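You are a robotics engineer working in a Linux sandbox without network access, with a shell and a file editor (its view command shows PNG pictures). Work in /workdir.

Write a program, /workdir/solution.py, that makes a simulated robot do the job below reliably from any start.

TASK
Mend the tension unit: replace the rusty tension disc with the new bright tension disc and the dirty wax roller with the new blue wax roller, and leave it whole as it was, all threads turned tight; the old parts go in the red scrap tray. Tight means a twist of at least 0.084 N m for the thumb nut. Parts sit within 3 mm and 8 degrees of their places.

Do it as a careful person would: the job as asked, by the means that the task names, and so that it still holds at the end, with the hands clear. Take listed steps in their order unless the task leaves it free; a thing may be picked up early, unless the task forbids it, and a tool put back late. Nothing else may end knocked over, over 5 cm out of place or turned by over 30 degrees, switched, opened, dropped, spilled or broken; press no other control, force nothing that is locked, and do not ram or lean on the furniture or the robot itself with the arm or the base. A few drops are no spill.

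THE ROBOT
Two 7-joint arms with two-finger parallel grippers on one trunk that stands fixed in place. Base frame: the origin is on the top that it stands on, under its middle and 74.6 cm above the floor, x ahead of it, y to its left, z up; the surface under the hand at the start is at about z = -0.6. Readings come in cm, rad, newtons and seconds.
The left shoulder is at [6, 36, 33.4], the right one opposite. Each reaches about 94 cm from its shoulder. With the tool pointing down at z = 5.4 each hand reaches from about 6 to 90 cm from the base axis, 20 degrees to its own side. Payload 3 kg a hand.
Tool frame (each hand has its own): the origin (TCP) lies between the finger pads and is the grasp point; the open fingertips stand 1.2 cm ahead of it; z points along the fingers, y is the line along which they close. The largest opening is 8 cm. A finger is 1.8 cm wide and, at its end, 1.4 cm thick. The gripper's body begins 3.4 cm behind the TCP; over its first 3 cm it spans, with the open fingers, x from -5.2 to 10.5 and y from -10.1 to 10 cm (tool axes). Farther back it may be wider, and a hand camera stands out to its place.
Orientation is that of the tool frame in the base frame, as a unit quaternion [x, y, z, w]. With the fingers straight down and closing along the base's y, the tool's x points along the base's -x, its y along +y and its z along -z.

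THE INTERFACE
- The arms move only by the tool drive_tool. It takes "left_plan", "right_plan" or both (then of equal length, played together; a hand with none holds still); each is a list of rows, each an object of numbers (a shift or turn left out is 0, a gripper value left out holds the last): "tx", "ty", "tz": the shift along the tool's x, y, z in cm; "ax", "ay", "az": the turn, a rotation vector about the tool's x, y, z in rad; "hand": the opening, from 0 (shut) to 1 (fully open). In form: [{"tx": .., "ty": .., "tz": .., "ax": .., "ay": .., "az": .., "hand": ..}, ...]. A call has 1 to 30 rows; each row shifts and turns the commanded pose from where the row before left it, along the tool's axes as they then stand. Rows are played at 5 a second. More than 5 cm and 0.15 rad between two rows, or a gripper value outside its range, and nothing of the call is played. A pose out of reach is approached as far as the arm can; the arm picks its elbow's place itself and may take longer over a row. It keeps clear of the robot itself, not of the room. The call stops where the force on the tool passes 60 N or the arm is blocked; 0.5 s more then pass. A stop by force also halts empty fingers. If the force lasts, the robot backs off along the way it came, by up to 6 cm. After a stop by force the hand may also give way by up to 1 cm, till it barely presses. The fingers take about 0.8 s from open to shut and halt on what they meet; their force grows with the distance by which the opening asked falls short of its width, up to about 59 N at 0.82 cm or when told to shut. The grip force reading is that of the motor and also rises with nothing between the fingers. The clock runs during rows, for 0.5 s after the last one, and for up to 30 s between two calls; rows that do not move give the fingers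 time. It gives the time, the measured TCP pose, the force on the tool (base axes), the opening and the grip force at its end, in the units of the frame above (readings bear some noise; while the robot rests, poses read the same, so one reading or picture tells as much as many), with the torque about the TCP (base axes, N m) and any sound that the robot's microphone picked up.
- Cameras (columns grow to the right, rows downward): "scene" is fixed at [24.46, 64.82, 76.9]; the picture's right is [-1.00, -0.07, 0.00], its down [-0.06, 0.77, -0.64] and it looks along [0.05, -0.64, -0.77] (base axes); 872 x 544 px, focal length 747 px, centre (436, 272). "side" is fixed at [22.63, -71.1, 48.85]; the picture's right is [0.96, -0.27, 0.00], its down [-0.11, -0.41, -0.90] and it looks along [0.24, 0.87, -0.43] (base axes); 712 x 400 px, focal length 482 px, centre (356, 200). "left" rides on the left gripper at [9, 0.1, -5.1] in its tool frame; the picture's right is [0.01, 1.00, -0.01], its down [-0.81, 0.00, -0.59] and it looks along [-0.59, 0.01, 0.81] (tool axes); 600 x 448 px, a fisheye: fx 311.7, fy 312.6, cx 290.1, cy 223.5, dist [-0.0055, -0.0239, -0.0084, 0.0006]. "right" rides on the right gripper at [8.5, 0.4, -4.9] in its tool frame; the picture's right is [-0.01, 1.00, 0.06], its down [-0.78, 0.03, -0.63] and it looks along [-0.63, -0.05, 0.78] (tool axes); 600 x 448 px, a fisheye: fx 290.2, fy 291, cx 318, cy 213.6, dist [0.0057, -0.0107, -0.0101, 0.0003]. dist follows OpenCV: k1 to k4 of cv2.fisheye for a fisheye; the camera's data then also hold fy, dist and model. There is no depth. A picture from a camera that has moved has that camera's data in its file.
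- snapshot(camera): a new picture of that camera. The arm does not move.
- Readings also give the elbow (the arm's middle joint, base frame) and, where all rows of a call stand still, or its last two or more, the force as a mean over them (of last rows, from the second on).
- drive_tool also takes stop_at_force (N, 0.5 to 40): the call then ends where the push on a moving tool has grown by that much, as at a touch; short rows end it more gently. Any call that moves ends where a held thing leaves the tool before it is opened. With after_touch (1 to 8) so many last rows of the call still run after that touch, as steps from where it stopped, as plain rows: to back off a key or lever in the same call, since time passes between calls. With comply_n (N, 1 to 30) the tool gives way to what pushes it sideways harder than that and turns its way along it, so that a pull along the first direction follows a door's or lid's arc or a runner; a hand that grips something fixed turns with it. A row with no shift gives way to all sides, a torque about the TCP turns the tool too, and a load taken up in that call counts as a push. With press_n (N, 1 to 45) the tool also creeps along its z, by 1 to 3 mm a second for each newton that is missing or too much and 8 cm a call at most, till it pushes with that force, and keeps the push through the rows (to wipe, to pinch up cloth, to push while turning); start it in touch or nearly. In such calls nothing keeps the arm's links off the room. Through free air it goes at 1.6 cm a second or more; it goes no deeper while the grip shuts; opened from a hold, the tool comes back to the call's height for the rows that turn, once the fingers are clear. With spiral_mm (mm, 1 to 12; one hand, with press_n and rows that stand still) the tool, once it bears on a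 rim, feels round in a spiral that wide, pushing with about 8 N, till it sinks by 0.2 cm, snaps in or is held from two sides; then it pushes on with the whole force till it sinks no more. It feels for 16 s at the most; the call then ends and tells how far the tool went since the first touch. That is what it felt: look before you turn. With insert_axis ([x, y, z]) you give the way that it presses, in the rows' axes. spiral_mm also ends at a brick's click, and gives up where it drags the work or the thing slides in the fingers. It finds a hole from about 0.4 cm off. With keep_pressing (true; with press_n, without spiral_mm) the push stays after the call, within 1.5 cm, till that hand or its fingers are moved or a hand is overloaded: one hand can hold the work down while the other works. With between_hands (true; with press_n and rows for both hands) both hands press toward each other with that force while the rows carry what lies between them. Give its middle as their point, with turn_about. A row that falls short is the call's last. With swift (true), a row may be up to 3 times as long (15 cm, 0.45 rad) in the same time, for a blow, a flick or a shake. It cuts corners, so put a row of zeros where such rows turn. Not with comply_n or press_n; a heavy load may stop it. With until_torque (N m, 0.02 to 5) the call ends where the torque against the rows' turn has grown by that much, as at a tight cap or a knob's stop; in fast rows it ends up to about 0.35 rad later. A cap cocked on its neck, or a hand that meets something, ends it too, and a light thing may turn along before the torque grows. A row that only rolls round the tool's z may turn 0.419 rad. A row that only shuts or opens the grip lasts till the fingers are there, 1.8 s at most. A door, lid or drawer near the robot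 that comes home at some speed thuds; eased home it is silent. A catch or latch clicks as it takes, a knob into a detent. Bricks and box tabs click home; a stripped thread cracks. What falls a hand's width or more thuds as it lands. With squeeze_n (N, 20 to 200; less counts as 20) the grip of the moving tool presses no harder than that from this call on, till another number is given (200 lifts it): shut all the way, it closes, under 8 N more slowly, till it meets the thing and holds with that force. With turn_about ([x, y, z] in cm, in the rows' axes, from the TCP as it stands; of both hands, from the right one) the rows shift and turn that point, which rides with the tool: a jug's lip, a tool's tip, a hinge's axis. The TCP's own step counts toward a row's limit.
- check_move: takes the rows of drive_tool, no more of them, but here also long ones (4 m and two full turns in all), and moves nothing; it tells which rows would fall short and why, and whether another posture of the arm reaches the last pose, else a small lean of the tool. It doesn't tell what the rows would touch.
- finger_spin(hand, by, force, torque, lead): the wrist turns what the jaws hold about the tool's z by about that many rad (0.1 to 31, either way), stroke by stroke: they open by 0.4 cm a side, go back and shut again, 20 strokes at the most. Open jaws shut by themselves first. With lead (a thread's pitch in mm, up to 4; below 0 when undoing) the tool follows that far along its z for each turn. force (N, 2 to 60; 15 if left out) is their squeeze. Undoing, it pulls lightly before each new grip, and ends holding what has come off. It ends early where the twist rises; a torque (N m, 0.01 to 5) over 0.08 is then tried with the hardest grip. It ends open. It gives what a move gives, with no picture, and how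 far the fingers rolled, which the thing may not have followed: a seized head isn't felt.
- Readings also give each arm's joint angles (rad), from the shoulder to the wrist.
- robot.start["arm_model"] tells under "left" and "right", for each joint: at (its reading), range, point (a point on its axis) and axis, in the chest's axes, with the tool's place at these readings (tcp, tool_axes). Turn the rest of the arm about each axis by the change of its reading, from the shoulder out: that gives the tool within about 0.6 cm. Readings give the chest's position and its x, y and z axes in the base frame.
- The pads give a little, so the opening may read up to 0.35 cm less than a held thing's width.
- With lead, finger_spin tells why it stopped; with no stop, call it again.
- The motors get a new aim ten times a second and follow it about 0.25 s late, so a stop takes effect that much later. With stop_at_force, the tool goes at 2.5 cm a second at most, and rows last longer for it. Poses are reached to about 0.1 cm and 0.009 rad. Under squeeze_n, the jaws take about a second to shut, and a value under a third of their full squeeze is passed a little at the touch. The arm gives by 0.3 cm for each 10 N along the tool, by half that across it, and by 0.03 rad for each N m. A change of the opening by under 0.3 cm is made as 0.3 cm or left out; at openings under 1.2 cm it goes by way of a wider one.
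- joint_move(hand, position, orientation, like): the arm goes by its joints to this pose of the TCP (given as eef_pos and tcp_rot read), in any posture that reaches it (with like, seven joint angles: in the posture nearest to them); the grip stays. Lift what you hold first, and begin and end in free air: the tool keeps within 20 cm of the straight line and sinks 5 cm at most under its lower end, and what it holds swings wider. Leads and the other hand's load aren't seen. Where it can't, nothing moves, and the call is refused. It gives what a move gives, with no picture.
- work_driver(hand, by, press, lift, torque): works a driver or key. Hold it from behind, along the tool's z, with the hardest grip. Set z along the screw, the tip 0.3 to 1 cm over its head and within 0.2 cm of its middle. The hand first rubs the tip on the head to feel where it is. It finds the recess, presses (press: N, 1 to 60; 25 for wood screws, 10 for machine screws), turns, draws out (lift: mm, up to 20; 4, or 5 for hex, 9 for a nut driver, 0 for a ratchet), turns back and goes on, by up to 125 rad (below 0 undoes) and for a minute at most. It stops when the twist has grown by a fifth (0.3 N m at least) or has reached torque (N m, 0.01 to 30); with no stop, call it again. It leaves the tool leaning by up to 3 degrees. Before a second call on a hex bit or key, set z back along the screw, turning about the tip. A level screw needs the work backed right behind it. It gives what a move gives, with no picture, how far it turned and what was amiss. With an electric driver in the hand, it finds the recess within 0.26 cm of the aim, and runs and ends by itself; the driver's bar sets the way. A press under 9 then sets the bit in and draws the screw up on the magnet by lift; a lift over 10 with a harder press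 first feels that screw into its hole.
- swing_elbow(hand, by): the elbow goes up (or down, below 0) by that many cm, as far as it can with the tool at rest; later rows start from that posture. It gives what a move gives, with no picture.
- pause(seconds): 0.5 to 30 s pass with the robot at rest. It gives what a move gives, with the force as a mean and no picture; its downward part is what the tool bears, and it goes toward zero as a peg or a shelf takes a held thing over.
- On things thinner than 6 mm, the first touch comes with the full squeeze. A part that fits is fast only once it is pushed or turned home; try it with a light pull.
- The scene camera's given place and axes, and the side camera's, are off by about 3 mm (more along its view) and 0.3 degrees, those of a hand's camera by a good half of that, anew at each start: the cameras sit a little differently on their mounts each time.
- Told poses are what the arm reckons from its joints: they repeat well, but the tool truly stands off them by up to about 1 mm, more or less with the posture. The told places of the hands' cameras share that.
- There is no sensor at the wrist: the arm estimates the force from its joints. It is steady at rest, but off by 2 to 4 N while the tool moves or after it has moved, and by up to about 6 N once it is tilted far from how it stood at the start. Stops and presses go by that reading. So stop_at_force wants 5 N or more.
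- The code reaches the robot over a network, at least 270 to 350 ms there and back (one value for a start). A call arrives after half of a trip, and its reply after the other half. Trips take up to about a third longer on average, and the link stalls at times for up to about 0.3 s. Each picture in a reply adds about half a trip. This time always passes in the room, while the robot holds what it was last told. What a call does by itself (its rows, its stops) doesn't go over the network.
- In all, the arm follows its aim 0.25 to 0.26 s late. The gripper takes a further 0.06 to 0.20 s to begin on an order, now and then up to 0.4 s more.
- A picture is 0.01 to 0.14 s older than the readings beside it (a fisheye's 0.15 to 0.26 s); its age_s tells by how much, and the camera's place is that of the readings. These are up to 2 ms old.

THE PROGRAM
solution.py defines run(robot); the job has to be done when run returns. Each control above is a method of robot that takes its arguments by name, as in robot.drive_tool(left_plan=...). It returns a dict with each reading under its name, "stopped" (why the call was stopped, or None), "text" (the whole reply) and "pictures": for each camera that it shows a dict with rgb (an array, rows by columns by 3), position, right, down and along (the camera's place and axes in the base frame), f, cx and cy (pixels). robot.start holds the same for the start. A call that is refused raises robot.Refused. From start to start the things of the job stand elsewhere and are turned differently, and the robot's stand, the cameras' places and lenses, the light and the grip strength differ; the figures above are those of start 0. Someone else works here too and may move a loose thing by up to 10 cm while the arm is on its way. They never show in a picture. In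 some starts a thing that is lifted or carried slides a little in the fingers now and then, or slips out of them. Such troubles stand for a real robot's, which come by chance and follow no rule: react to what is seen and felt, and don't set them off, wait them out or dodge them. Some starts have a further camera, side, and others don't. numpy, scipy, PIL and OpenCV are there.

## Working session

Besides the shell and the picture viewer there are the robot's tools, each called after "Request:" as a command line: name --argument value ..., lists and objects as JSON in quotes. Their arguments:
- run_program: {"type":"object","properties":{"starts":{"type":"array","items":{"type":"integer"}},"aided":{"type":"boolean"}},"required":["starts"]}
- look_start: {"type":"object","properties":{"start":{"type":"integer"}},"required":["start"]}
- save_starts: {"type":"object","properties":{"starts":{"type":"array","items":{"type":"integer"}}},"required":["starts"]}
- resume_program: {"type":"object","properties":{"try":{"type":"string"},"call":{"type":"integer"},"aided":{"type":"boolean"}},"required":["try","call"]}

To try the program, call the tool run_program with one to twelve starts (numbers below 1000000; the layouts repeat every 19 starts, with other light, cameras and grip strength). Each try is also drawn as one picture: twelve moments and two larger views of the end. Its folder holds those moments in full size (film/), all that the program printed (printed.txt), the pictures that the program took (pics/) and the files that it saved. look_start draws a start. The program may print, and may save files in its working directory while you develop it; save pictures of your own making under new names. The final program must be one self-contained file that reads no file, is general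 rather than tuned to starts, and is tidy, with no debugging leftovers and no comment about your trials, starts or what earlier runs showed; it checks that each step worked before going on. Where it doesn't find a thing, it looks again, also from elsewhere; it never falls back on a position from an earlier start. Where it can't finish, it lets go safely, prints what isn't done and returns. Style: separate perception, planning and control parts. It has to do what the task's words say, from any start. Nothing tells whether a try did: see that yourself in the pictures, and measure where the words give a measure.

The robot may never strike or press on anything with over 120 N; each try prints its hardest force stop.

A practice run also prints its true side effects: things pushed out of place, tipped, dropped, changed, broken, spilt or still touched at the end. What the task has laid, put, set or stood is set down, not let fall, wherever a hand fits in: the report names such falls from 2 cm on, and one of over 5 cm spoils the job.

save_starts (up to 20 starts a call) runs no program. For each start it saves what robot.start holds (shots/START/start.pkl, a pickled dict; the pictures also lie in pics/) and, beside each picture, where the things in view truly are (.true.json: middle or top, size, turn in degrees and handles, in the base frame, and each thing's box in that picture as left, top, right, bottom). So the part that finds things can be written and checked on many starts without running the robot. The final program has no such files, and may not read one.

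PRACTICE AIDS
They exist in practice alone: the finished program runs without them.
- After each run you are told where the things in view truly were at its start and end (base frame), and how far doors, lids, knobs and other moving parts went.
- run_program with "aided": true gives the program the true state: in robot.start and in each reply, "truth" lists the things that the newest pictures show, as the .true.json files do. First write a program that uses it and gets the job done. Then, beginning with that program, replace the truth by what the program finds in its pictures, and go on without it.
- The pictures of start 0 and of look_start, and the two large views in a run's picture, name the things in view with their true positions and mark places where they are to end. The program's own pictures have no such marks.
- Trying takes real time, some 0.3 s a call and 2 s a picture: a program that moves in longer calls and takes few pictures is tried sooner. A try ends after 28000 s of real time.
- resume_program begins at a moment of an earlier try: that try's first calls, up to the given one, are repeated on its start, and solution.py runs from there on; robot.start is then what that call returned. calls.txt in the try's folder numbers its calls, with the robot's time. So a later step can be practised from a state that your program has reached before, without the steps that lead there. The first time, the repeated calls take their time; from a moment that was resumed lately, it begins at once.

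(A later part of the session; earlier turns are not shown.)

```bash
cd /workdir; cat src/a_head.py src/b_view.py src/c_shape.py
```

```text
"""Mends the tension unit: swaps the tension disc and the wax roller, and scraps the old ones.

Lengths are in cm and angles in rad, in the robot's base frame unless a name says otherwise.
The file has four parts: perception, planning, control, and the job that ties them together.
"""
from dataclasses import dataclass, field, replace

import cv2
import numpy as np
from scipy import ndimage
from scipy.optimize import least_squares
from scipy.spatial.transform import Rotation

UP = np.array([0.0, 0.0, 1.0])
HANDS = ("right", "left")


class Failed(Exception):
    """A step did not work, even after trying again."""


class Mishap(Exception):
    """Something went otherwise than planned; the step can be tried again."""


class Blocked(Mishap):
    """A hand did not get where it was sent."""


class Slipped(Mishap):
    """A part left the fingers, at about a known pose."""

    def __init__(self, part, pose):
        super().__init__(f"the {part.name} slipped out of the fingers")
        self.part, self.pose = part, pose


def unit(v):
    return v / np.linalg.norm(v, axis=-1, keepdims=True)


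def turned(rotvec):
    return Rotation.from_rotvec(rotvec).as_matrix()


def heading(yaw):
    return np.array([np.cos(yaw), np.sin(yaw), 0.0])


def at_height(point, z):
    return np.array([point[0], point[1], z], float)


def gap(a, b):
    """Level distance between two points."""
    return float(np.hypot(a[0] - b[0], a[1] - b[1]))


def wrapped(angle, period=2 * np.pi):
    return (angle + period / 2) % period - period / 2


def angle_between(a, b):
    return float(np.arccos(np.clip(a @ b, -1, 1)))


def swing(a, b):
    """The shortest rotation that takes direction a to direction b."""
    axis = np.cross(a, b)
    size = np.linalg.norm(axis)
    if size < 1e-9:
        return np.eye(3) if a @ b > 0 else turned(np.pi * unit(np.cross(a, [0.6, 0.8, 0.0])))
    return turned(axis / size * np.arctan2(size, a @ b))


def downward(yaw, pitch=0.0):
    """Tool axes with the fingers down and the camera looking along the heading yaw."""
    return turned(UP * yaw) @ turned([0.0, -pitch, 0.0]) @ np.diag([-1.0, 1.0, -1.0])


# ------------------------------------------------------------------------------------------
# Perception
# ------------------------------------------------------------------------------------------

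def camera_axes(picture):
    return Rotation.from_matrix(np.column_stack([picture[k] for k in ("right", "down", "along")])).as_matrix()


class Mount:
    """How a camera sits on its hand as told, how it is found to sit off that, and its colour cast."""

    def __init__(self, picture, tcp, axes):
        self.place = axes.T @ (np.asarray(picture["position"], float) - tcp)
        self.axes = axes.T @ camera_axes(picture)
        self.shift, self.turn = np.zeros(3), np.zeros(3)
        self.cast = None


def tones_of(rgb):
    """Logarithms of red over green, of blue over green, and of the brightness."""
    level = np.log(rgb + 6.0)
    return np.stack([level[..., 0] - level[..., 1], level[..., 2] - level[..., 1],
                     np.log(rgb.mean(-1) + 6.0)], -1)


class View:
    """One picture of a hand camera, with the pose of the tool that carried it."""

    def __init__(self, picture, mount, opening, loaded=False):
        self.rgb = np.asarray(picture["rgb"], np.float32)
        self.mount, self.opening, self.loaded = mount, opening, loaded
        self.axes = camera_axes(picture) @ mount.axes.T
        self.tcp = np.asarray(picture["position"], float) - self.axes @ mount.place
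        self.focal = np.array([picture["f"], picture["fy"]])
        self.centre = np.array([picture["cx"], picture["cy"]])
        self.distortion = np.asarray(picture["dist"], float)
        self._slopes = {}
        self._tones = None

    @property
    def eye(self):
        return self.tcp + self.axes @ (self.mount.place + self.mount.shift)

    @property
    def eye_axes(self):
        return self.axes @ turned(self.mount.turn) @ self.mount.axes

    def _bent(self, angle):
        k, square = self.distortion, angle * angle
        return angle * (1 + square * (k[0] + square * (k[1] + square * (k[2] + square * k[3]))))

    def project(self, points):
        local = (points - self.eye) @ self.eye_axes
        radius = np.maximum(np.hypot(local[..., 0], local[..., 1]), 1e-9)
        angle = np.minimum(np.arctan2(radius, local[..., 2]), 1.3)
        return self.centre + local[..., :2] * self.focal * (self._bent(angle) / radius)[..., None]

    def ray(self, pixel):
        offset = (np.asarray(pixel) - self.centre) / self.focal
        angle = radius = max(np.linalg.norm(offset), 1e-9)
        for _ in range(12):
            angle += radius - self._bent(angle)
        return self.eye_axes @ np.append(offset / radius * np.sin(angle), np.cos(angle))

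    def sees(self, points):
        """Whether points lie in the picture and not behind the own hand."""
        pixels = self.project(points)
        size = np.array(self.rgb.shape[1::-1])
        seen = np.all((pixels > 3) & (pixels < size - 4), -1)
        seen &= unit(points - self.eye) @ self.eye_axes[:, 2] > 0.6
        eye, local = self.mount.place, (points - self.tcp) @ self.axes
        for x in (-1.0, 0.2, 1.4):
            share = (eye[0] - x) / np.maximum(eye[0] - local[..., 0], 1e-6)
            out = np.abs(eye[1] + share * (local[..., 1] - eye[1])) - self.opening / 2
            z = eye[2] + share * (local[..., 2] - eye[2])
            finger = (out > -0.5) & (out < 2.3 + 0.6 * (1.2 - z)) & (z < 1.5)
            load = self.loaded & (out < 0.3) & (z < 2.9)
            seen &= ~((share < 1) & (finger | load | (z < -2.8)))
        return seen

    @property
    def tones(self):
        """The picture's tones less those of the table top."""
        if self._tones is None:
            tones = tones_of(cv2.GaussianBlur(self.rgb, (0, 0), 0.8))
            some = tones[20:280:4, 80:520:4].reshape(-1, 3)
            some = some[some[:, 2] > 3.5]
            if self.mount.cast is None:
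                cast = np.zeros(2)
                for reach in (0.45, 0.25, 0.12, 0.08):
                    cast = np.median(some[np.linalg.norm(some[:, :2] - cast, axis=1) < reach, :2], 0)
                self.mount.cast = cast
            grey = some[np.linalg.norm(some[:, :2] - self.mount.cast, axis=1) < 0.08]
            level = np.median(grey[:, 2]) if len(grey) > 50 else np.log(120.0)
            self._tones = tones - np.append(self.mount.cast, level).astype(np.float32)
        return self._tones

    def tones_at(self, points):
        return sampled(self.tones, self.project(points))

    def slopes(self, blur):
        """How the three colours change along the columns and along the rows."""
        if blur not in self._slopes:
            smooth = cv2.GaussianBlur(np.sqrt(self.rgb + 10), (0, 0), blur)
            self._slopes[blur] = [cv2.Scharr(smooth, -1, *order, scale=np.hypot(blur, 1.0) / 32)
                                  for order in ((1, 0), (0, 1))]
        return self._slopes[blur]


def sampled(image, pixels):
    """An image's values at an array of pixel positions."""
    flat = pixels.reshape(-1, pixels.shape[-2], 2).astype(np.float32)
    values = cv2.remap(image, flat, None, cv2.INTER_LINEAR, borderMode=cv2.BORDER_REPLICATE)
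    return values.reshape(pixels.shape[:-1] + image.shape[2:])


def level_grid(middle, half, step):
    """A square level grid of points round a middle; its rows go along x."""
    line = np.arange(-half, half + step / 2, step)
    return middle + np.stack(np.broadcast_arrays(line[:, None], line[None, :], 0.0), -1)


def between(value, low, high, soft):
    """1 inside a range, falling to 0 over a soft margin round it."""
    return np.clip(np.minimum(value - low, high - value) / soft + 1, 0, 1)


@dataclass(frozen=True)
class Colour:
    """Ranges of the three tones, taken against the table's."""
    red: tuple
    blue: tuple
    light: tuple

    def likeness(self, tones):
        return (between(tones[..., 0], *self.red, 0.06) * between(tones[..., 1], *self.blue, 0.08)
                * between(tones[..., 2], *self.light, 0.12))


@dataclass(frozen=True)
class Part:
    """A round part at its nominal size. Each ring is a circular edge: radius, height, kind."""
    name: str
    radius: float
    height: float
    colour: Colour
    rings: tuple
    reach: float              # how far under its top the fingertips take it
    proof: float              # the least evidence for a fit to count as this part
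    two_sided: bool = False   # the same either way up
    square: float = 0.0       # side of its square hole

    def half_height(self, pose):
        """How far it reaches above and below its middle in a pose."""
        return (self.height / 2 * abs(pose.axis[2]) + self.radius * np.sin(pose.tilt)) * pose.scale


SURE, LIKELY, SEATED = 0.52, 0.42, 0.36    # scores of a fit

GREY = Colour((-0.06, 0.06), (-0.05, 0.05), (-0.4, 0.22))
RED = Colour((0.8, 4), (-3, 0.9), (-1.3, 0.5))
PLATE = Colour((-5, -0.55), (-0.6, 0.7), (-1.2, 0.5))
SHINE = Colour((-0.08, 0.12), (-0.12, 0.06), (0.2, 2))
COLOURLESS = Colour((-0.12, 0.16), (-0.2, 0.1), (-1.2, 2))

DISC_RINGS = ((2.23, 0.97, "top"), (2.08, 0.96, "top hole"), (1.98, 0.40, "crease"),
              (0.52, 0.19, "top hole"), (2.14, 0.33, "foot"), (0.52, 0.0, "foot hole"))
ROLLER_RINGS = ((2.1, 1.54, "top"), (2.1, 0.0, "foot"))

NUT = Part("thumb nut", 1.39, 1.16, Colour((-0.42, 0.15), (-0.2, 0.3), (-4, -0.65)),
           ((1.40, 1.09, "top outline"), (1.40, 0.07, "foot outline"), (0.48, 1.16, "top hole"),
            (0.48, 0.0, "foot hole")), reach=0.95, proof=16, two_sided=True)
WEIGHT = Part("tension weight", 1.36, 2.0, Colour((0.12, 0.75), (-5, -0.6), (-1.8, 0.5)),
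              ((1.32, 1.96, "top outline"), (1.32, 0.04, "foot outline"), (0.55, 2.0, "top hole"),
               (0.55, 0.0, "foot hole")), reach=1.0, proof=17, two_sided=True)
CAP = Part("retaining cap", 1.44, 1.37, Colour((0.1, 0.5), (-5, -0.85), (-0.8, 0.7)),
           ((1.40, 1.33, "top outline"), (1.43, 0.0, "foot outline"), (0.42, 0.0, "foot hole")),
           reach=1.15, proof=14)
OLD_DISC = Part("rusty tension disc", 2.2, 0.97, Colour((0.25, 1.3), (-3, -0.35), (-2.4, -0.62)),
                DISC_RINGS, reach=0.8, proof=45)
NEW_DISC = replace(OLD_DISC, name="bright tension disc", colour=SHINE)
OLD_ROLLER = Part("dirty wax roller", 2.1, 1.54, Colour((0.09, 0.35), (-0.9, -0.19), (-1.2, 0.18)),
                  ROLLER_RINGS, reach=1.3, proof=28, two_sided=True, square=1.05)
NEW_ROLLER = replace(OLD_ROLLER, name="blue wax roller", colour=Colour((-0.9, -0.17), (0.0, 0.36), (-0.7, 0.8)))


@dataclass
class Pose:
    """Where a part is: its middle, the direction of its top, and that of a side of its square hole."""
    middle: np.ndarray
    axis: np.ndarray = field(default_factory=UP.copy)
    side: np.ndarray = None
    scale: float = 1.0
    score: float = 0.0        # how much of its outline lies on image edges
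    evidence: float = 0.0     # the same, weighed by the length of the outline

    @property
    def tilt(self):
        return angle_between(self.axis, UP)

    def moved(self, rotation, shift):
        """This pose as seen from a frame in which the present one stands at rotation and shift."""
        side = None if self.side is None else rotation @ self.side
        return replace(self, middle=rotation @ self.middle + shift, axis=rotation @ self.axis, side=side)

    def spun(self, rotation, shift=0.0):
        """This pose turned about its middle, and shifted."""
        return self.moved(rotation, self.middle - rotation @ self.middle + shift)

    def cross_axes(self):
        first = swing(UP, self.axis)[:, 0] if self.side is None else self.side
        return first, np.cross(self.axis, first)


def outline(part, pose, view):
    """Points on the part's edges that a view should show, and the edges' directions there."""
    first, second = pose.cross_axes()
    axis, scale = pose.axis, pose.scale
    foot = pose.middle - axis * part.height * scale / 2
    points, directions = [], []
    for radius, height, kind in part.rings:
        angles = np.linspace(0, 2 * np.pi, int(14 + 18 * radius), endpoint=False)[:, None]
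        outward = np.cos(angles) * first + np.sin(angles) * second
        ring = foot + scale * (height * axis + radius * outward)
        to_eye = unit(view.eye - ring)
        wall = np.sum(outward * to_eye, 1)
        face = to_eye @ axis * (-1 if kind.startswith("foot") else 1)
        if kind == "crease":
            shown = (wall < -0.08) & (face > 0.3)
        elif kind.endswith("hole"):
            shown = face > 0.3
        elif kind.endswith("outline"):
            shown = wall * face < 0
        else:
            shown = (wall > 0) | (face > 0)
        points.append(ring[shown])
        directions.append(np.cross(axis, outward[shown]))
    to_eye = view.eye - pose.middle
    across = to_eye - axis * (to_eye @ axis)
    if np.linalg.norm(across) > 0.5 * np.linalg.norm(to_eye):
        low = min(height for radius, height, _ in part.rings if radius > 0.9 * part.radius)
        cosine = part.radius * scale / np.linalg.norm(across)
        heights = np.arange(low + 0.2, part.height - 0.15, 0.25)[:, None]
        for sign in (-1, 1):
            outward = cosine * unit(across) + sign * np.sqrt(1 - cosine ** 2) * np.cross(axis, unit(across))
            points.append(foot + scale * (heights * axis + part.radius * outward))
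            directions.append(np.tile(axis, (len(heights), 1)))
    if pose.side is not None:
        face = pose.middle + np.sign(to_eye @ axis) * axis * part.height * scale / 2
        steps = np.linspace(-0.35, 0.35, 6)[:, None]
        for out, along in ((first, second), (-first, second), (second, first), (-second, first)):
            points.append(face + part.square * scale * (out / 2 + steps * along))
            directions.append(np.tile(along, (len(steps), 1)))
    points, directions = np.vstack(points), np.vstack(directions)
    seen = view.sees(points) | (np.linalg.norm(points - view.tcp, axis=1) < 3)
    seen &= seen.mean() > 0.6
    return points[seen], directions[seen]


def edges_across(view, pixels, normals, reach, count=6):
    """For each pixel, the offsets and strengths of the best image edges on a line through it."""
    offsets = np.arange(-reach - 1, reach + 1.01, 0.5)
    line = pixels[:, None] + offsets[:, None] * normals[:, None]
    by_column, by_row = (sampled(slope, line) for slope in view.slopes(0.7))
    nx, ny = normals[:, 0, None, None], normals[:, 1, None, None]
    across = np.linalg.norm(by_column * nx + by_row * ny, axis=-1)
    along = np.linalg.norm(by_column * ny - by_row * nx, axis=-1)
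    across = ndimage.gaussian_filter1d(across, 0.8, axis=1)
    strength = np.maximum(across ** 2 - 2 * along ** 2, 0) / (across ** 2 + 0.08 ** 2)
    strength *= 0.6 + 0.4 * across / (across + 0.4)
    before, here, after = across[:, :-2], across[:, 1:-1], across[:, 2:]
    strength = strength[:, 1:-1] * ((here > before) & (here >= after))
    places = offsets[1:-1] + np.clip(0.25 * (after - before) / np.maximum(2 * here - before - after, 1e-6), -1, 1)
    best = np.argsort(-strength, axis=1)[:, :count]
    return np.take_along_axis(places, best, 1), np.take_along_axis(strength, best, 1)


def edge_model(part, pose, views, frame, spread):
    """The outline's nearby image edges, and how far each of the seven changes of the pose moves it."""
    rates, places, strengths = [], [], []
    for view in views:
        points, directions = outline(part, pose, view)
        if len(points) < 20:
            continue
        pixels = view.project(points)
        normals = unit(view.project(points + 1e-3 * directions) - pixels)[:, ::-1] * [1, -1]
        push = np.column_stack([np.sum((view.project(points + 1e-3 * step) - pixels) * normals, 1) * 1e3
                                for step in np.eye(3)])
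        arms = points - pose.middle
        rate = np.column_stack([push @ frame, np.cross(arms, push) @ frame, np.sum(arms * push, 1)])
        reach = float(np.clip(2.2 * np.linalg.norm(rate * spread, axis=1).max(), 4, 30))
        found = edges_across(view, pixels, normals, reach)
        rates.append(rate), places.append(found[0]), strengths.append(found[1])
    return [np.vstack(rows).astype(np.float32) for rows in (rates, places, strengths)] if rates else None


def edge_support(model, changes, width):
    """For each change of the pose, the mean strength of the image edges that the outline then lies on."""
    rates, places, strengths = model
    miss = ((changes.astype(np.float32) @ rates.T)[..., None] - places) / np.float32(width)
    return (strengths / (1 + miss * miss)).max(-1).mean(-1)


def fit(part, pose, views, shift=0.3, tilt=0.0, size=0.0, frame=np.eye(3)):
    """The pose near a given one at which the part's outline lies best on the edges in the views.

    shift, tilt and size tell how far off the given pose may be, along and about the frame's axes.
    """
    spread = np.concatenate([np.broadcast_to(shift, 3), np.broadcast_to(tilt, 3), [size]])
    if pose.side is not None:
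        spread[3:6] = np.maximum(spread[3:6], 0.06 * np.abs(pose.axis @ frame))
    chance = np.random.default_rng(0)
    total = np.zeros(7)
    stiffness = 0.004 / np.maximum(spread, 1e-6) ** 2
    for share in (1.0, 0.5, 0.2):
        model = edge_model(part, pose, views, frame, spread * share)
        if model is None:
            return replace(pose, score=0.0, evidence=0.0)
        changes = chance.normal(size=(600, 7)) * spread * share
        for width in np.geomspace(1 + 2 * share, 0.8, 9):
            merit = edge_support(model, changes, width) - (changes + total) ** 2 @ stiffness
            best = changes[np.argsort(-merit)[:25]]
            blend = chance.normal(size=(200, len(best))) / np.sqrt(len(best))
            changes = np.vstack([best, best[chance.integers(0, 12, 200)] + 0.8 * blend @ (best - best.mean(0))])
        change = best[:3].mean(0)
        total += change
        pose = pose.spun(turned(frame @ change[3:6]), frame @ change[:3])
        pose.scale *= 1 + change[6]
        pose.score = float(edge_support(model, change[None], 1.2)[0])
        pose.evidence = (pose.score - 0.2) * len(model[0]) / len(views)
    return pose


def with_square(part, pose, view):
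    """The pose with the direction of the square hole's side, as the view shows it."""
    if not part.square:
        return pose
    first, second = replace(pose, side=None).cross_axes()
    face = pose.middle + pose.axis * np.sign((view.eye - pose.middle) @ pose.axis) * part.height * pose.scale / 2
    flat = level_grid(np.zeros(3), 1.15, 0.03)
    light = np.exp(view.tones_at(face + flat[..., :1] * first + flat[..., 1:2] * second)[..., 2])
    hole = largest_patch(light < (np.percentile(light, 12) + np.percentile(light, 55)) / 2)
    spots = flat[hole] @ [1, 1j, 0]
    angle = np.angle(-np.sum((spots - spots.mean()) ** 4)) / 4
    return replace(pose, side=np.cos(angle) * first + np.sin(angle) * second)


def largest_patch(mask):
    labels, _ = ndimage.label(mask)
    return labels == 1 + np.argmax(np.bincount(labels.ravel(), minlength=2)[1:])
```

```bash
cd /workdir; cat src/d_scene.py
```

```text
@dataclass
class Block:
    """An upright thing: a box with rounded corners, whose top may rise along its first axis."""
    middle: np.ndarray
    top: float
    half: tuple = (0.0, 0.0)
    yaw: float = 0.0
    rounding: float = 0.0
    slope: float = 0.0

    def local(self, points):
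        return (points[..., :2] - self.middle[:2]) @ turned(UP * self.yaw)[:2, :2]

    def point(self, first, second):
        return at_height(self.middle, self.top) + turned(UP * self.yaw) @ [first, second, 0.0]

    def beside(self, points):
        """Level distance from the block, below 0 inside it."""
        out = np.abs(self.local(points)) - self.half
        return np.linalg.norm(np.maximum(out, 0), axis=-1) + np.minimum(out.max(-1), 0) - self.rounding

    def above(self, points):
        rise = self.slope * np.minimum(self.local(points)[..., 0] - self.half[0], 0)
        return (points[..., 2] - self.top - rise) / np.hypot(1, self.slope)


# The unit's build at its nominal size. Heights count from the top of the tension stud.
POST_SPACING = 9.67
TABLE_LEVEL, PLATE_LEVEL, PIN_LEVEL = -8.8, -5.6, -1.65
SEAT_LEVEL = {NUT: -1.16, WEIGHT: -3.68, OLD_DISC: -3.88, NEW_DISC: -3.88,
              CAP: -2.66, OLD_ROLLER: -4.56, NEW_ROLLER: -4.56}
ON_STUD = (NUT, WEIGHT, OLD_DISC, NEW_DISC)
TRAY_RIM, TRAY_FLOOR, BOARD_TOP = 2.9, 0.4, 1.2


class Bench:
    """What is known of the workplace."""

    def __init__(self, shoulders):
        self.shoulders = shoulders
        self.table, self.scale = -0.6, 1.0
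        self.stud = self.pin = None
        self.plate = self.tray = self.board = self.leaflet = None
        self.parts = {}       # where each part was last
        self.fitted = set()   # the parts that sit in their places on the unit
        self.shunned = []     # spots that turned out not to be free

    def set_posts(self, stud, pin):
        self.scale = gap(stud, pin) / POST_SPACING
        self.stud, self.pin = stud, at_height(pin, stud[2] + PIN_LEVEL * self.scale)
        rise = stud[2] + TABLE_LEVEL * self.scale - self.table
        self.table += rise
        for block in filter(None, (self.tray, self.board, self.leaflet)):
            block.top += rise
        self.plate = Block((stud + pin) / 2, stud[2] + PLATE_LEVEL * self.scale,
                           (13 * self.scale, 3.6 * self.scale), np.arctan2(*(pin - stud)[1::-1]))

    def post(self, part):
        return self.stud if part in ON_STUD else self.pin

    def lying(self, part, ground):
        """The pose of a part that lies flat on a point."""
        return Pose(ground + UP * part.height * self.scale / 2, scale=self.scale)

    def seat(self, part):
        pose = self.lying(part, at_height(self.post(part), self.stud[2] + SEAT_LEVEL[part] * self.scale))
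        return replace(pose, side=heading(self.plate.yaw) if part.square else None)

    def entry(self, part):
        """How high over its seat a part is when it leaves its post."""
        return self.post(part)[2] - self.stud[2] - SEAT_LEVEL[part] * self.scale

    def is_at_post(self, part, point):
        return gap(point, self.post(part)) < 2.0

    def parts_at(self, point):
        return [part for part, pose in self.parts.items() if pose.score and gap(point, pose.middle) < 1.5]

    def has_double(self, part, point):
        """Whether something known stands at a point that could be mistaken for a part."""
        return (min(gap(point, self.stud), gap(point, self.pin)) < 2.0
                or any(abs(other.radius - part.radius) < 0.4 for other in self.parts_at(point)))

    def cover(self, part):
        """The part that lies on a loose part, or None."""
        middle = self.parts[part].middle
        return next((other for other in self.parts_at(middle) if self.parts[other].middle[2] > middle[2] + 0.2), None)

    def ground(self, point):
        """The height of what a part would lie on at a point."""
        if self.tray is not None and self.tray.beside(point) < 0:
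            return self.table + TRAY_FLOOR
        for block in (self.plate, self.board):
            if block is not None and block.beside(point) < 0:
                return block.top
        return self.table

    def tall_blocks(self):
        blocks = [Block(shoulder, 40.0, rounding=8.0) for shoulder in self.shoulders.values()]
        return blocks + ([self.leaflet] if self.leaflet is not None else [])

    def blocks(self, without=None):
        """Everything that a hand could run into."""
        blocks = self.tall_blocks() + [Block(np.zeros(3), self.table, (500.0, 500.0))]
        blocks.append(Block(np.zeros(3), 12.0, rounding=7.0))
        blocks += [block for block in (self.plate, self.board) if block is not None]
        if self.stud is not None:
            blocks += [Block(post, post[2], rounding=0.5) for post in (self.stud, self.pin)]
            blocks += [Block(self.plate.point(end * 11.5 * self.scale, 0), self.plate.top + 3.0,
                             (0.4, 1.1), self.plate.yaw) for end in (-1, 1)]
            blocks.append(replace(self.plate, top=self.table + 0.8, half=(15 * self.scale, 1.5)))
        if self.tray is not None:
            length, width = self.tray.half
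            for sign in (-1, 1):
                blocks.append(replace(self.tray, middle=self.tray.point(sign * (length - 0.3), 0), half=(0.3, width)))
                blocks.append(replace(self.tray, middle=self.tray.point(0, sign * (width - 0.3)), half=(length, 0.3)))
        return blocks + [Block(pose.middle, pose.middle[2] + part.half_height(pose), rounding=part.radius * self.scale)
                         for part, pose in self.parts.items() if part is not without]

    def in_sight(self, view, points):
        """Whether a view shows points, with no tall thing in between."""
        seen = view.sees(points)
        for block in self.tall_blocks():
            for share in np.linspace(0, 0.8, 9):
                on_ray = points + share * (view.eye - points)
                seen &= (block.beside(on_ray) > 0) | (block.above(on_ray) > 1)
        return seen


def mosaic(views, grid):
    """The tones on a level grid, each from the views that look down on it most steeply."""
    weights = np.array([view.sees(grid) * unit(view.eye - grid)[..., 2] ** 12 for view in views])
    weights /= weights.sum(0) + 1e-12
    return sum(weight[..., None] * view.tones_at(grid) for weight, view in zip(weights, views))


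def patches(mask, grid, least_area):
    """The points of each large enough patch of a mask over a grid."""
    labels, _ = ndimage.label(mask)
    areas = np.bincount(labels.ravel()) * gap(grid[0, 0], grid[0, 1]) ** 2
    return [grid[labels == k] for k in range(1, len(areas)) if areas[k] > least_area]


def block_round(points):
    middle, size, degrees = cv2.minAreaRect(points[:, :2].astype(np.float32))
    yaw = np.radians(degrees) + (np.pi / 2 if size[1] > size[0] else 0)
    return Block(at_height(middle, 0), points[0, 2], (max(size) / 2, min(size) / 2), yaw)


def work_area(z):
    return level_grid(np.array([38.0, 10.0, z]), 58, 0.25)[140:372]


def find_tray(views, bench):
    grid = work_area(bench.table + TRAY_RIM)
    for points in patches(RED.likeness(mosaic(views, grid)) > 0.5, grid, 90):
        tray = block_round(points)
        if 7 < tray.half[0] < 10.5 and 5.3 < tray.half[1] < 8:
            return tray
    return None


def find_plate(views, bench):
    grid = work_area(bench.table + PLATE_LEVEL - TABLE_LEVEL)
    mask = ndimage.binary_closing(PLATE.likeness(mosaic(views, grid)) > 0.5, np.ones((1, 28)))
    plates = [block_round(points) for points in patches(mask, grid, 100)]
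    plates = [plate for plate in plates if 10 < plate.half[0] < 17 and plate.half[1] < 6.5]
    return min(plates, key=lambda plate: plate.middle[0], default=None)


def find_furniture(views, bench):
    """The spare parts' board and the standing leaflet; None for one that isn't there."""
    grid = work_area(bench.table + BOARD_TOP / 2)
    tones = mosaic(views, grid)
    mask = (np.hypot(tones[..., 0], tones[..., 1]) > 0.06) | (np.abs(tones[..., 2]) > 0.4)
    for block in [bench.plate, bench.tray] + [Block(s, 0.0, (10.0, 9.5)) for s in bench.shoulders.values()]:
        mask &= block.beside(grid) > 1.5
    mask = ndimage.binary_fill_holes(ndimage.binary_closing(mask, iterations=2)).astype(np.uint8)
    core = cv2.morphologyEx(mask, cv2.MORPH_OPEN, cv2.getStructuringElement(cv2.MORPH_ELLIPSE, (29, 29)))
    board = leaflet = None
    for points in sorted(patches(core, grid, 80), key=len):
        block = block_round(points)
        if block.middle[0] > bench.plate.middle[0] + 14 and abs(block.middle[1] - 10) < 45:
            leaflet = leaflet_behind(points, bench.table)
        elif gap(block.middle, bench.plate.middle) < 40 and block.half[0] < 13:
            board = replace(block, top=bench.table + BOARD_TOP)
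    return board, leaflet


def leaflet_behind(points, table):
    """A sheet that leans back from the long near edge of a patch."""
    hull = cv2.approxPolyDP(cv2.convexHull(points[:, :2].astype(np.float32)), 0.6, True)[:, 0]
    edges = np.roll(hull, -1, 0) - hull
    edge = edges[np.argmin(edges[:, 1])]
    yaw = np.arctan2(edge[0], -edge[1])
    back, across = (points[:, :2] @ turned(UP * yaw)[:2, :2]).T
    foot = across[back < back.min() + 4]
    middle = turned(UP * yaw) @ [back.min() + 10, (foot.min() + foot.max()) / 2, 0]
    return Block(middle, table + 31, (10.0, np.ptp(foot) / 2), yaw, rounding=0.3, slope=1.55)


def sightings(part, view, bench, middle, reach):
    """Round patches of the part's colour near a middle: how plain each is, and where it would lie."""
    step = 0.2
    grid = level_grid(at_height(middle, bench.table + 1.2), reach, step)
    tones = view.tones_at(grid)
    likeness = part.colour.likeness(tones)
    if part.colour is SHINE:
        busy = np.minimum(np.hypot(*np.gradient(tones[..., 2])) / 0.1, 1)
        likeness = np.maximum(likeness, busy * COLOURLESS.likeness(tones))
    radii = np.linalg.norm(level_grid(np.zeros(3), part.radius + 1.6, step), axis=-1) - part.radius
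    inside, around = radii < 0, (radii > 0.6) & (radii < 1.6)
    kernel = inside / inside.sum() - around / around.sum()
    response = cv2.filter2D((likeness * view.sees(grid)).astype(np.float32), -1, kernel)
    peaks = (response == ndimage.maximum_filter(response, 21)) & (response > 0.2)
    found = []
    for plainness, point in sorted(zip(response[peaks], grid[peaks]), key=lambda peak: -peak[0])[:12]:
        sight = unit(point - view.eye)
        point = view.eye + sight * (bench.ground(point) + part.height / 2 - view.eye[2]) / sight[2]
        if sight[2] < -0.6 and bench.in_sight(view, point[None])[0] and all(gap(point, p) > 2 for _, p in found):
            found.append((float(plainness), point))
    return found[:4]


def colour_share(part, pose, view):
    """How much of what the view shows inside the part's outline has the part's colour."""
    first, second = pose.cross_axes()
    angles = np.linspace(0, 2 * np.pi, 24, endpoint=False)[:, None]
    tones = view.tones_at(pose.middle + 0.75 * part.radius * (np.cos(angles) * first + np.sin(angles) * second))
    return float((COLOURLESS if part.colour is SHINE else part.colour).likeness(tones).mean())


def refit(part, pose, views, shift=0.15, tilt=0.08):
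    """A close fit, whose score also counts the colour."""
    pose = fit(part, with_square(part, pose, views[0]), views, shift, tilt)
    trust = min(1.0, np.mean([colour_share(part, pose, view) for view in views]) / 0.6)
    return replace(pose, score=pose.score * trust, evidence=pose.evidence * trust)


def at_rest(part, pose, bench):
    """The pose, exactly level if it is nearly so, and exactly on the ground if it is nearly there."""
    if np.sin(pose.tilt) < 0.07:
        pose = pose.spun(swing(pose.axis, UP * np.sign(pose.axis[2])))
    foot = pose.middle[2] - part.half_height(pose)
    grounds = ((bench.ground(pose.middle), 0.75), (bench.table, 0.5), (bench.table + BOARD_TOP, 0.5))
    near = [z for z, doubt in grounds if abs(foot - z) < doubt and np.sin(pose.tilt) < 0.15]
    lift = (near[0] if near and not bench.is_at_post(part, pose.middle) else max(foot, bench.table)) - foot
    return replace(pose, middle=pose.middle + UP * lift)


def likely_places(part, views, bench):
    """Where views from far above may show a loose part, the likeliest place first."""
    ranked = []
    for view in views:
        for plainness, point in sightings(part, view, bench, view.eye, 34):
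            pose = refit(part, Pose(point, scale=bench.scale), [view], 0.4, 0.15)
            ranked.append((plainness * pose.evidence, point))
    places = []
    for _, point in sorted(ranked, key=lambda entry: -entry[0]):
        if all(gap(point, place) > 5 for place in places):
            places.append(point)
    return places


def trial_axes(part, flat):
    if flat:
        return [UP] if part.two_sided else [UP, -UP]
    leans = (0.5, 1.05, 1.57) if part.two_sided else (0.5, 1.05, 1.57, 2.1, 2.65)
    return [turned(lean * heading(yaw)) @ UP for lean in leans for yaw in np.arange(7) * 0.9 + lean]


def pose_at(part, views, bench, point):
    """The pose of a loose part that the first of some views shows behind a point."""
    frame = swing(UP, unit(views[0].eye - point))
    best = Pose(point, evidence=-np.inf)
    for flat in (True, False):
        poses = [fit(part, Pose(point, axis, scale=bench.scale), views, (0.3, 0.3, 0.7), 0.08 if flat else 0.2,
                     frame=frame) for axis in trial_axes(part, flat)]
        poses = [refit(part, pose, views) for pose in sorted(poses, key=lambda pose: -pose.evidence)[:3]]
        best = max(poses + [best], key=lambda pose: pose.evidence)
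        if best.score > SURE and best.tilt < 0.1:
            break
    return replace(best, axis=-best.axis) if part.two_sided and best.axis[2] < 0 else best


def pose_on_post(part, views, bench):
    """The likeliest pose of a part anywhere along its post."""
    seat = bench.seat(part)
    poses = [refit(part, replace(seat, middle=seat.middle + UP * height), views, (0.08, 0.08, 0.2), 0.05)
             for height in np.arange(0, bench.entry(part) + 0.2, 0.5)]
    return max(poses, key=lambda pose: pose.evidence)


def pose_in_hand(part, expected, view):
    """The pose of a held part, which can only have slid or swung between the pads."""
    def settled(start, shift, swing_by):
        pose = fit(part, start, [view], (shift, 0.15, shift), (0.02, swing_by, 0.0), frame=view.axes)
        return fit(part, with_square(part, pose, view), [view], (0.12, 0.05, 0.12), (0.01, 0.06, 0.0), frame=view.axes)

    poses = [settled(expected, 0.25, 0.1)]
    if poses[0].score < 0.58 or np.linalg.norm(poses[0].middle - expected.middle) > 0.25:
        for x, z, lean in np.ndindex(3, 2, 3):
            start = replace(expected, middle=expected.middle + view.axes @ [0.6 * (x - 1), 0, 0.5 * z], side=None,
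                            axis=turned(view.axes[:, 1] * 0.35 * (lean - 1)) @ expected.axis)
            poses.append(settled(start, 0.35, 0.2))
    return max(poses, key=lambda pose: pose.evidence)


def top_part(part, view, bench):
    """The pose of the nut or the cap in a view from above the unit, or None."""
    z = bench.table - TABLE_LEVEL + SEAT_LEVEL[part] + part.height / 2
    grid = level_grid(at_height(bench.plate.middle, z), 12, 0.2)
    likeness = part.colour.likeness(view.tones_at(grid)) * view.sees(grid) * (bench.plate.beside(grid) < 0)
    point = grid.reshape(-1, 3)[np.argmax(ndimage.gaussian_filter(likeness, 5))]
    frame = swing(UP, unit(view.eye - point))
    pose = fit(part, Pose(point), [view], (0.4, 0.4, 0.3), size=0.04, frame=frame)
    return pose if pose.score > LIKELY and colour_share(part, pose, view) > 0.4 else None


def is_bare(view, spot, radius, colour):
    grid = level_grid(spot, radius, 0.2)
    tones = view.tones_at(grid[np.linalg.norm(grid - spot, axis=-1) < radius])
    return colour.likeness(tones).mean() > 0.8


def stud_pixel(view, guess):
    """Where a view shows the bright end of the stud in the black nut."""
    for _ in range(3):
        grid = level_grid(guess, 0.7, 0.02)
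        light = np.exp(view.tones_at(grid)[..., 2])
        dot = largest_patch(light > (np.percentile(light, 40) + np.percentile(light, 94)) / 2)
        guess = grid[ndimage.binary_fill_holes(dot)].mean(0)
    return view.project(guess)


def calibrate_on_stud(views, nut):
    """Finds the stud's end from views all round it, and with it how the camera truly sits."""
    mount, pixels = views[0].mount, []
    for view in views:
        seen = fit(NUT, nut, [view], 0.35)
        pixels.append(stud_pixel(view, seen.middle + UP * NUT.height * seen.scale / 2))

    def misses(values):
        mount.shift, mount.turn = values[3:6], values[6:]
        errors = [(view.project(values[:3]) - pixel) / 0.6 for view, pixel in zip(views, pixels)]
        return np.concatenate(errors + [mount.shift / 0.15, mount.turn / 0.003])

    values = least_squares(misses, np.append(nut.middle, np.zeros(6)), x_scale=[1] * 6 + [0.03] * 3).x
    return values[:3], float(np.abs(misses(values)[:-6]).max() * 0.6)
```

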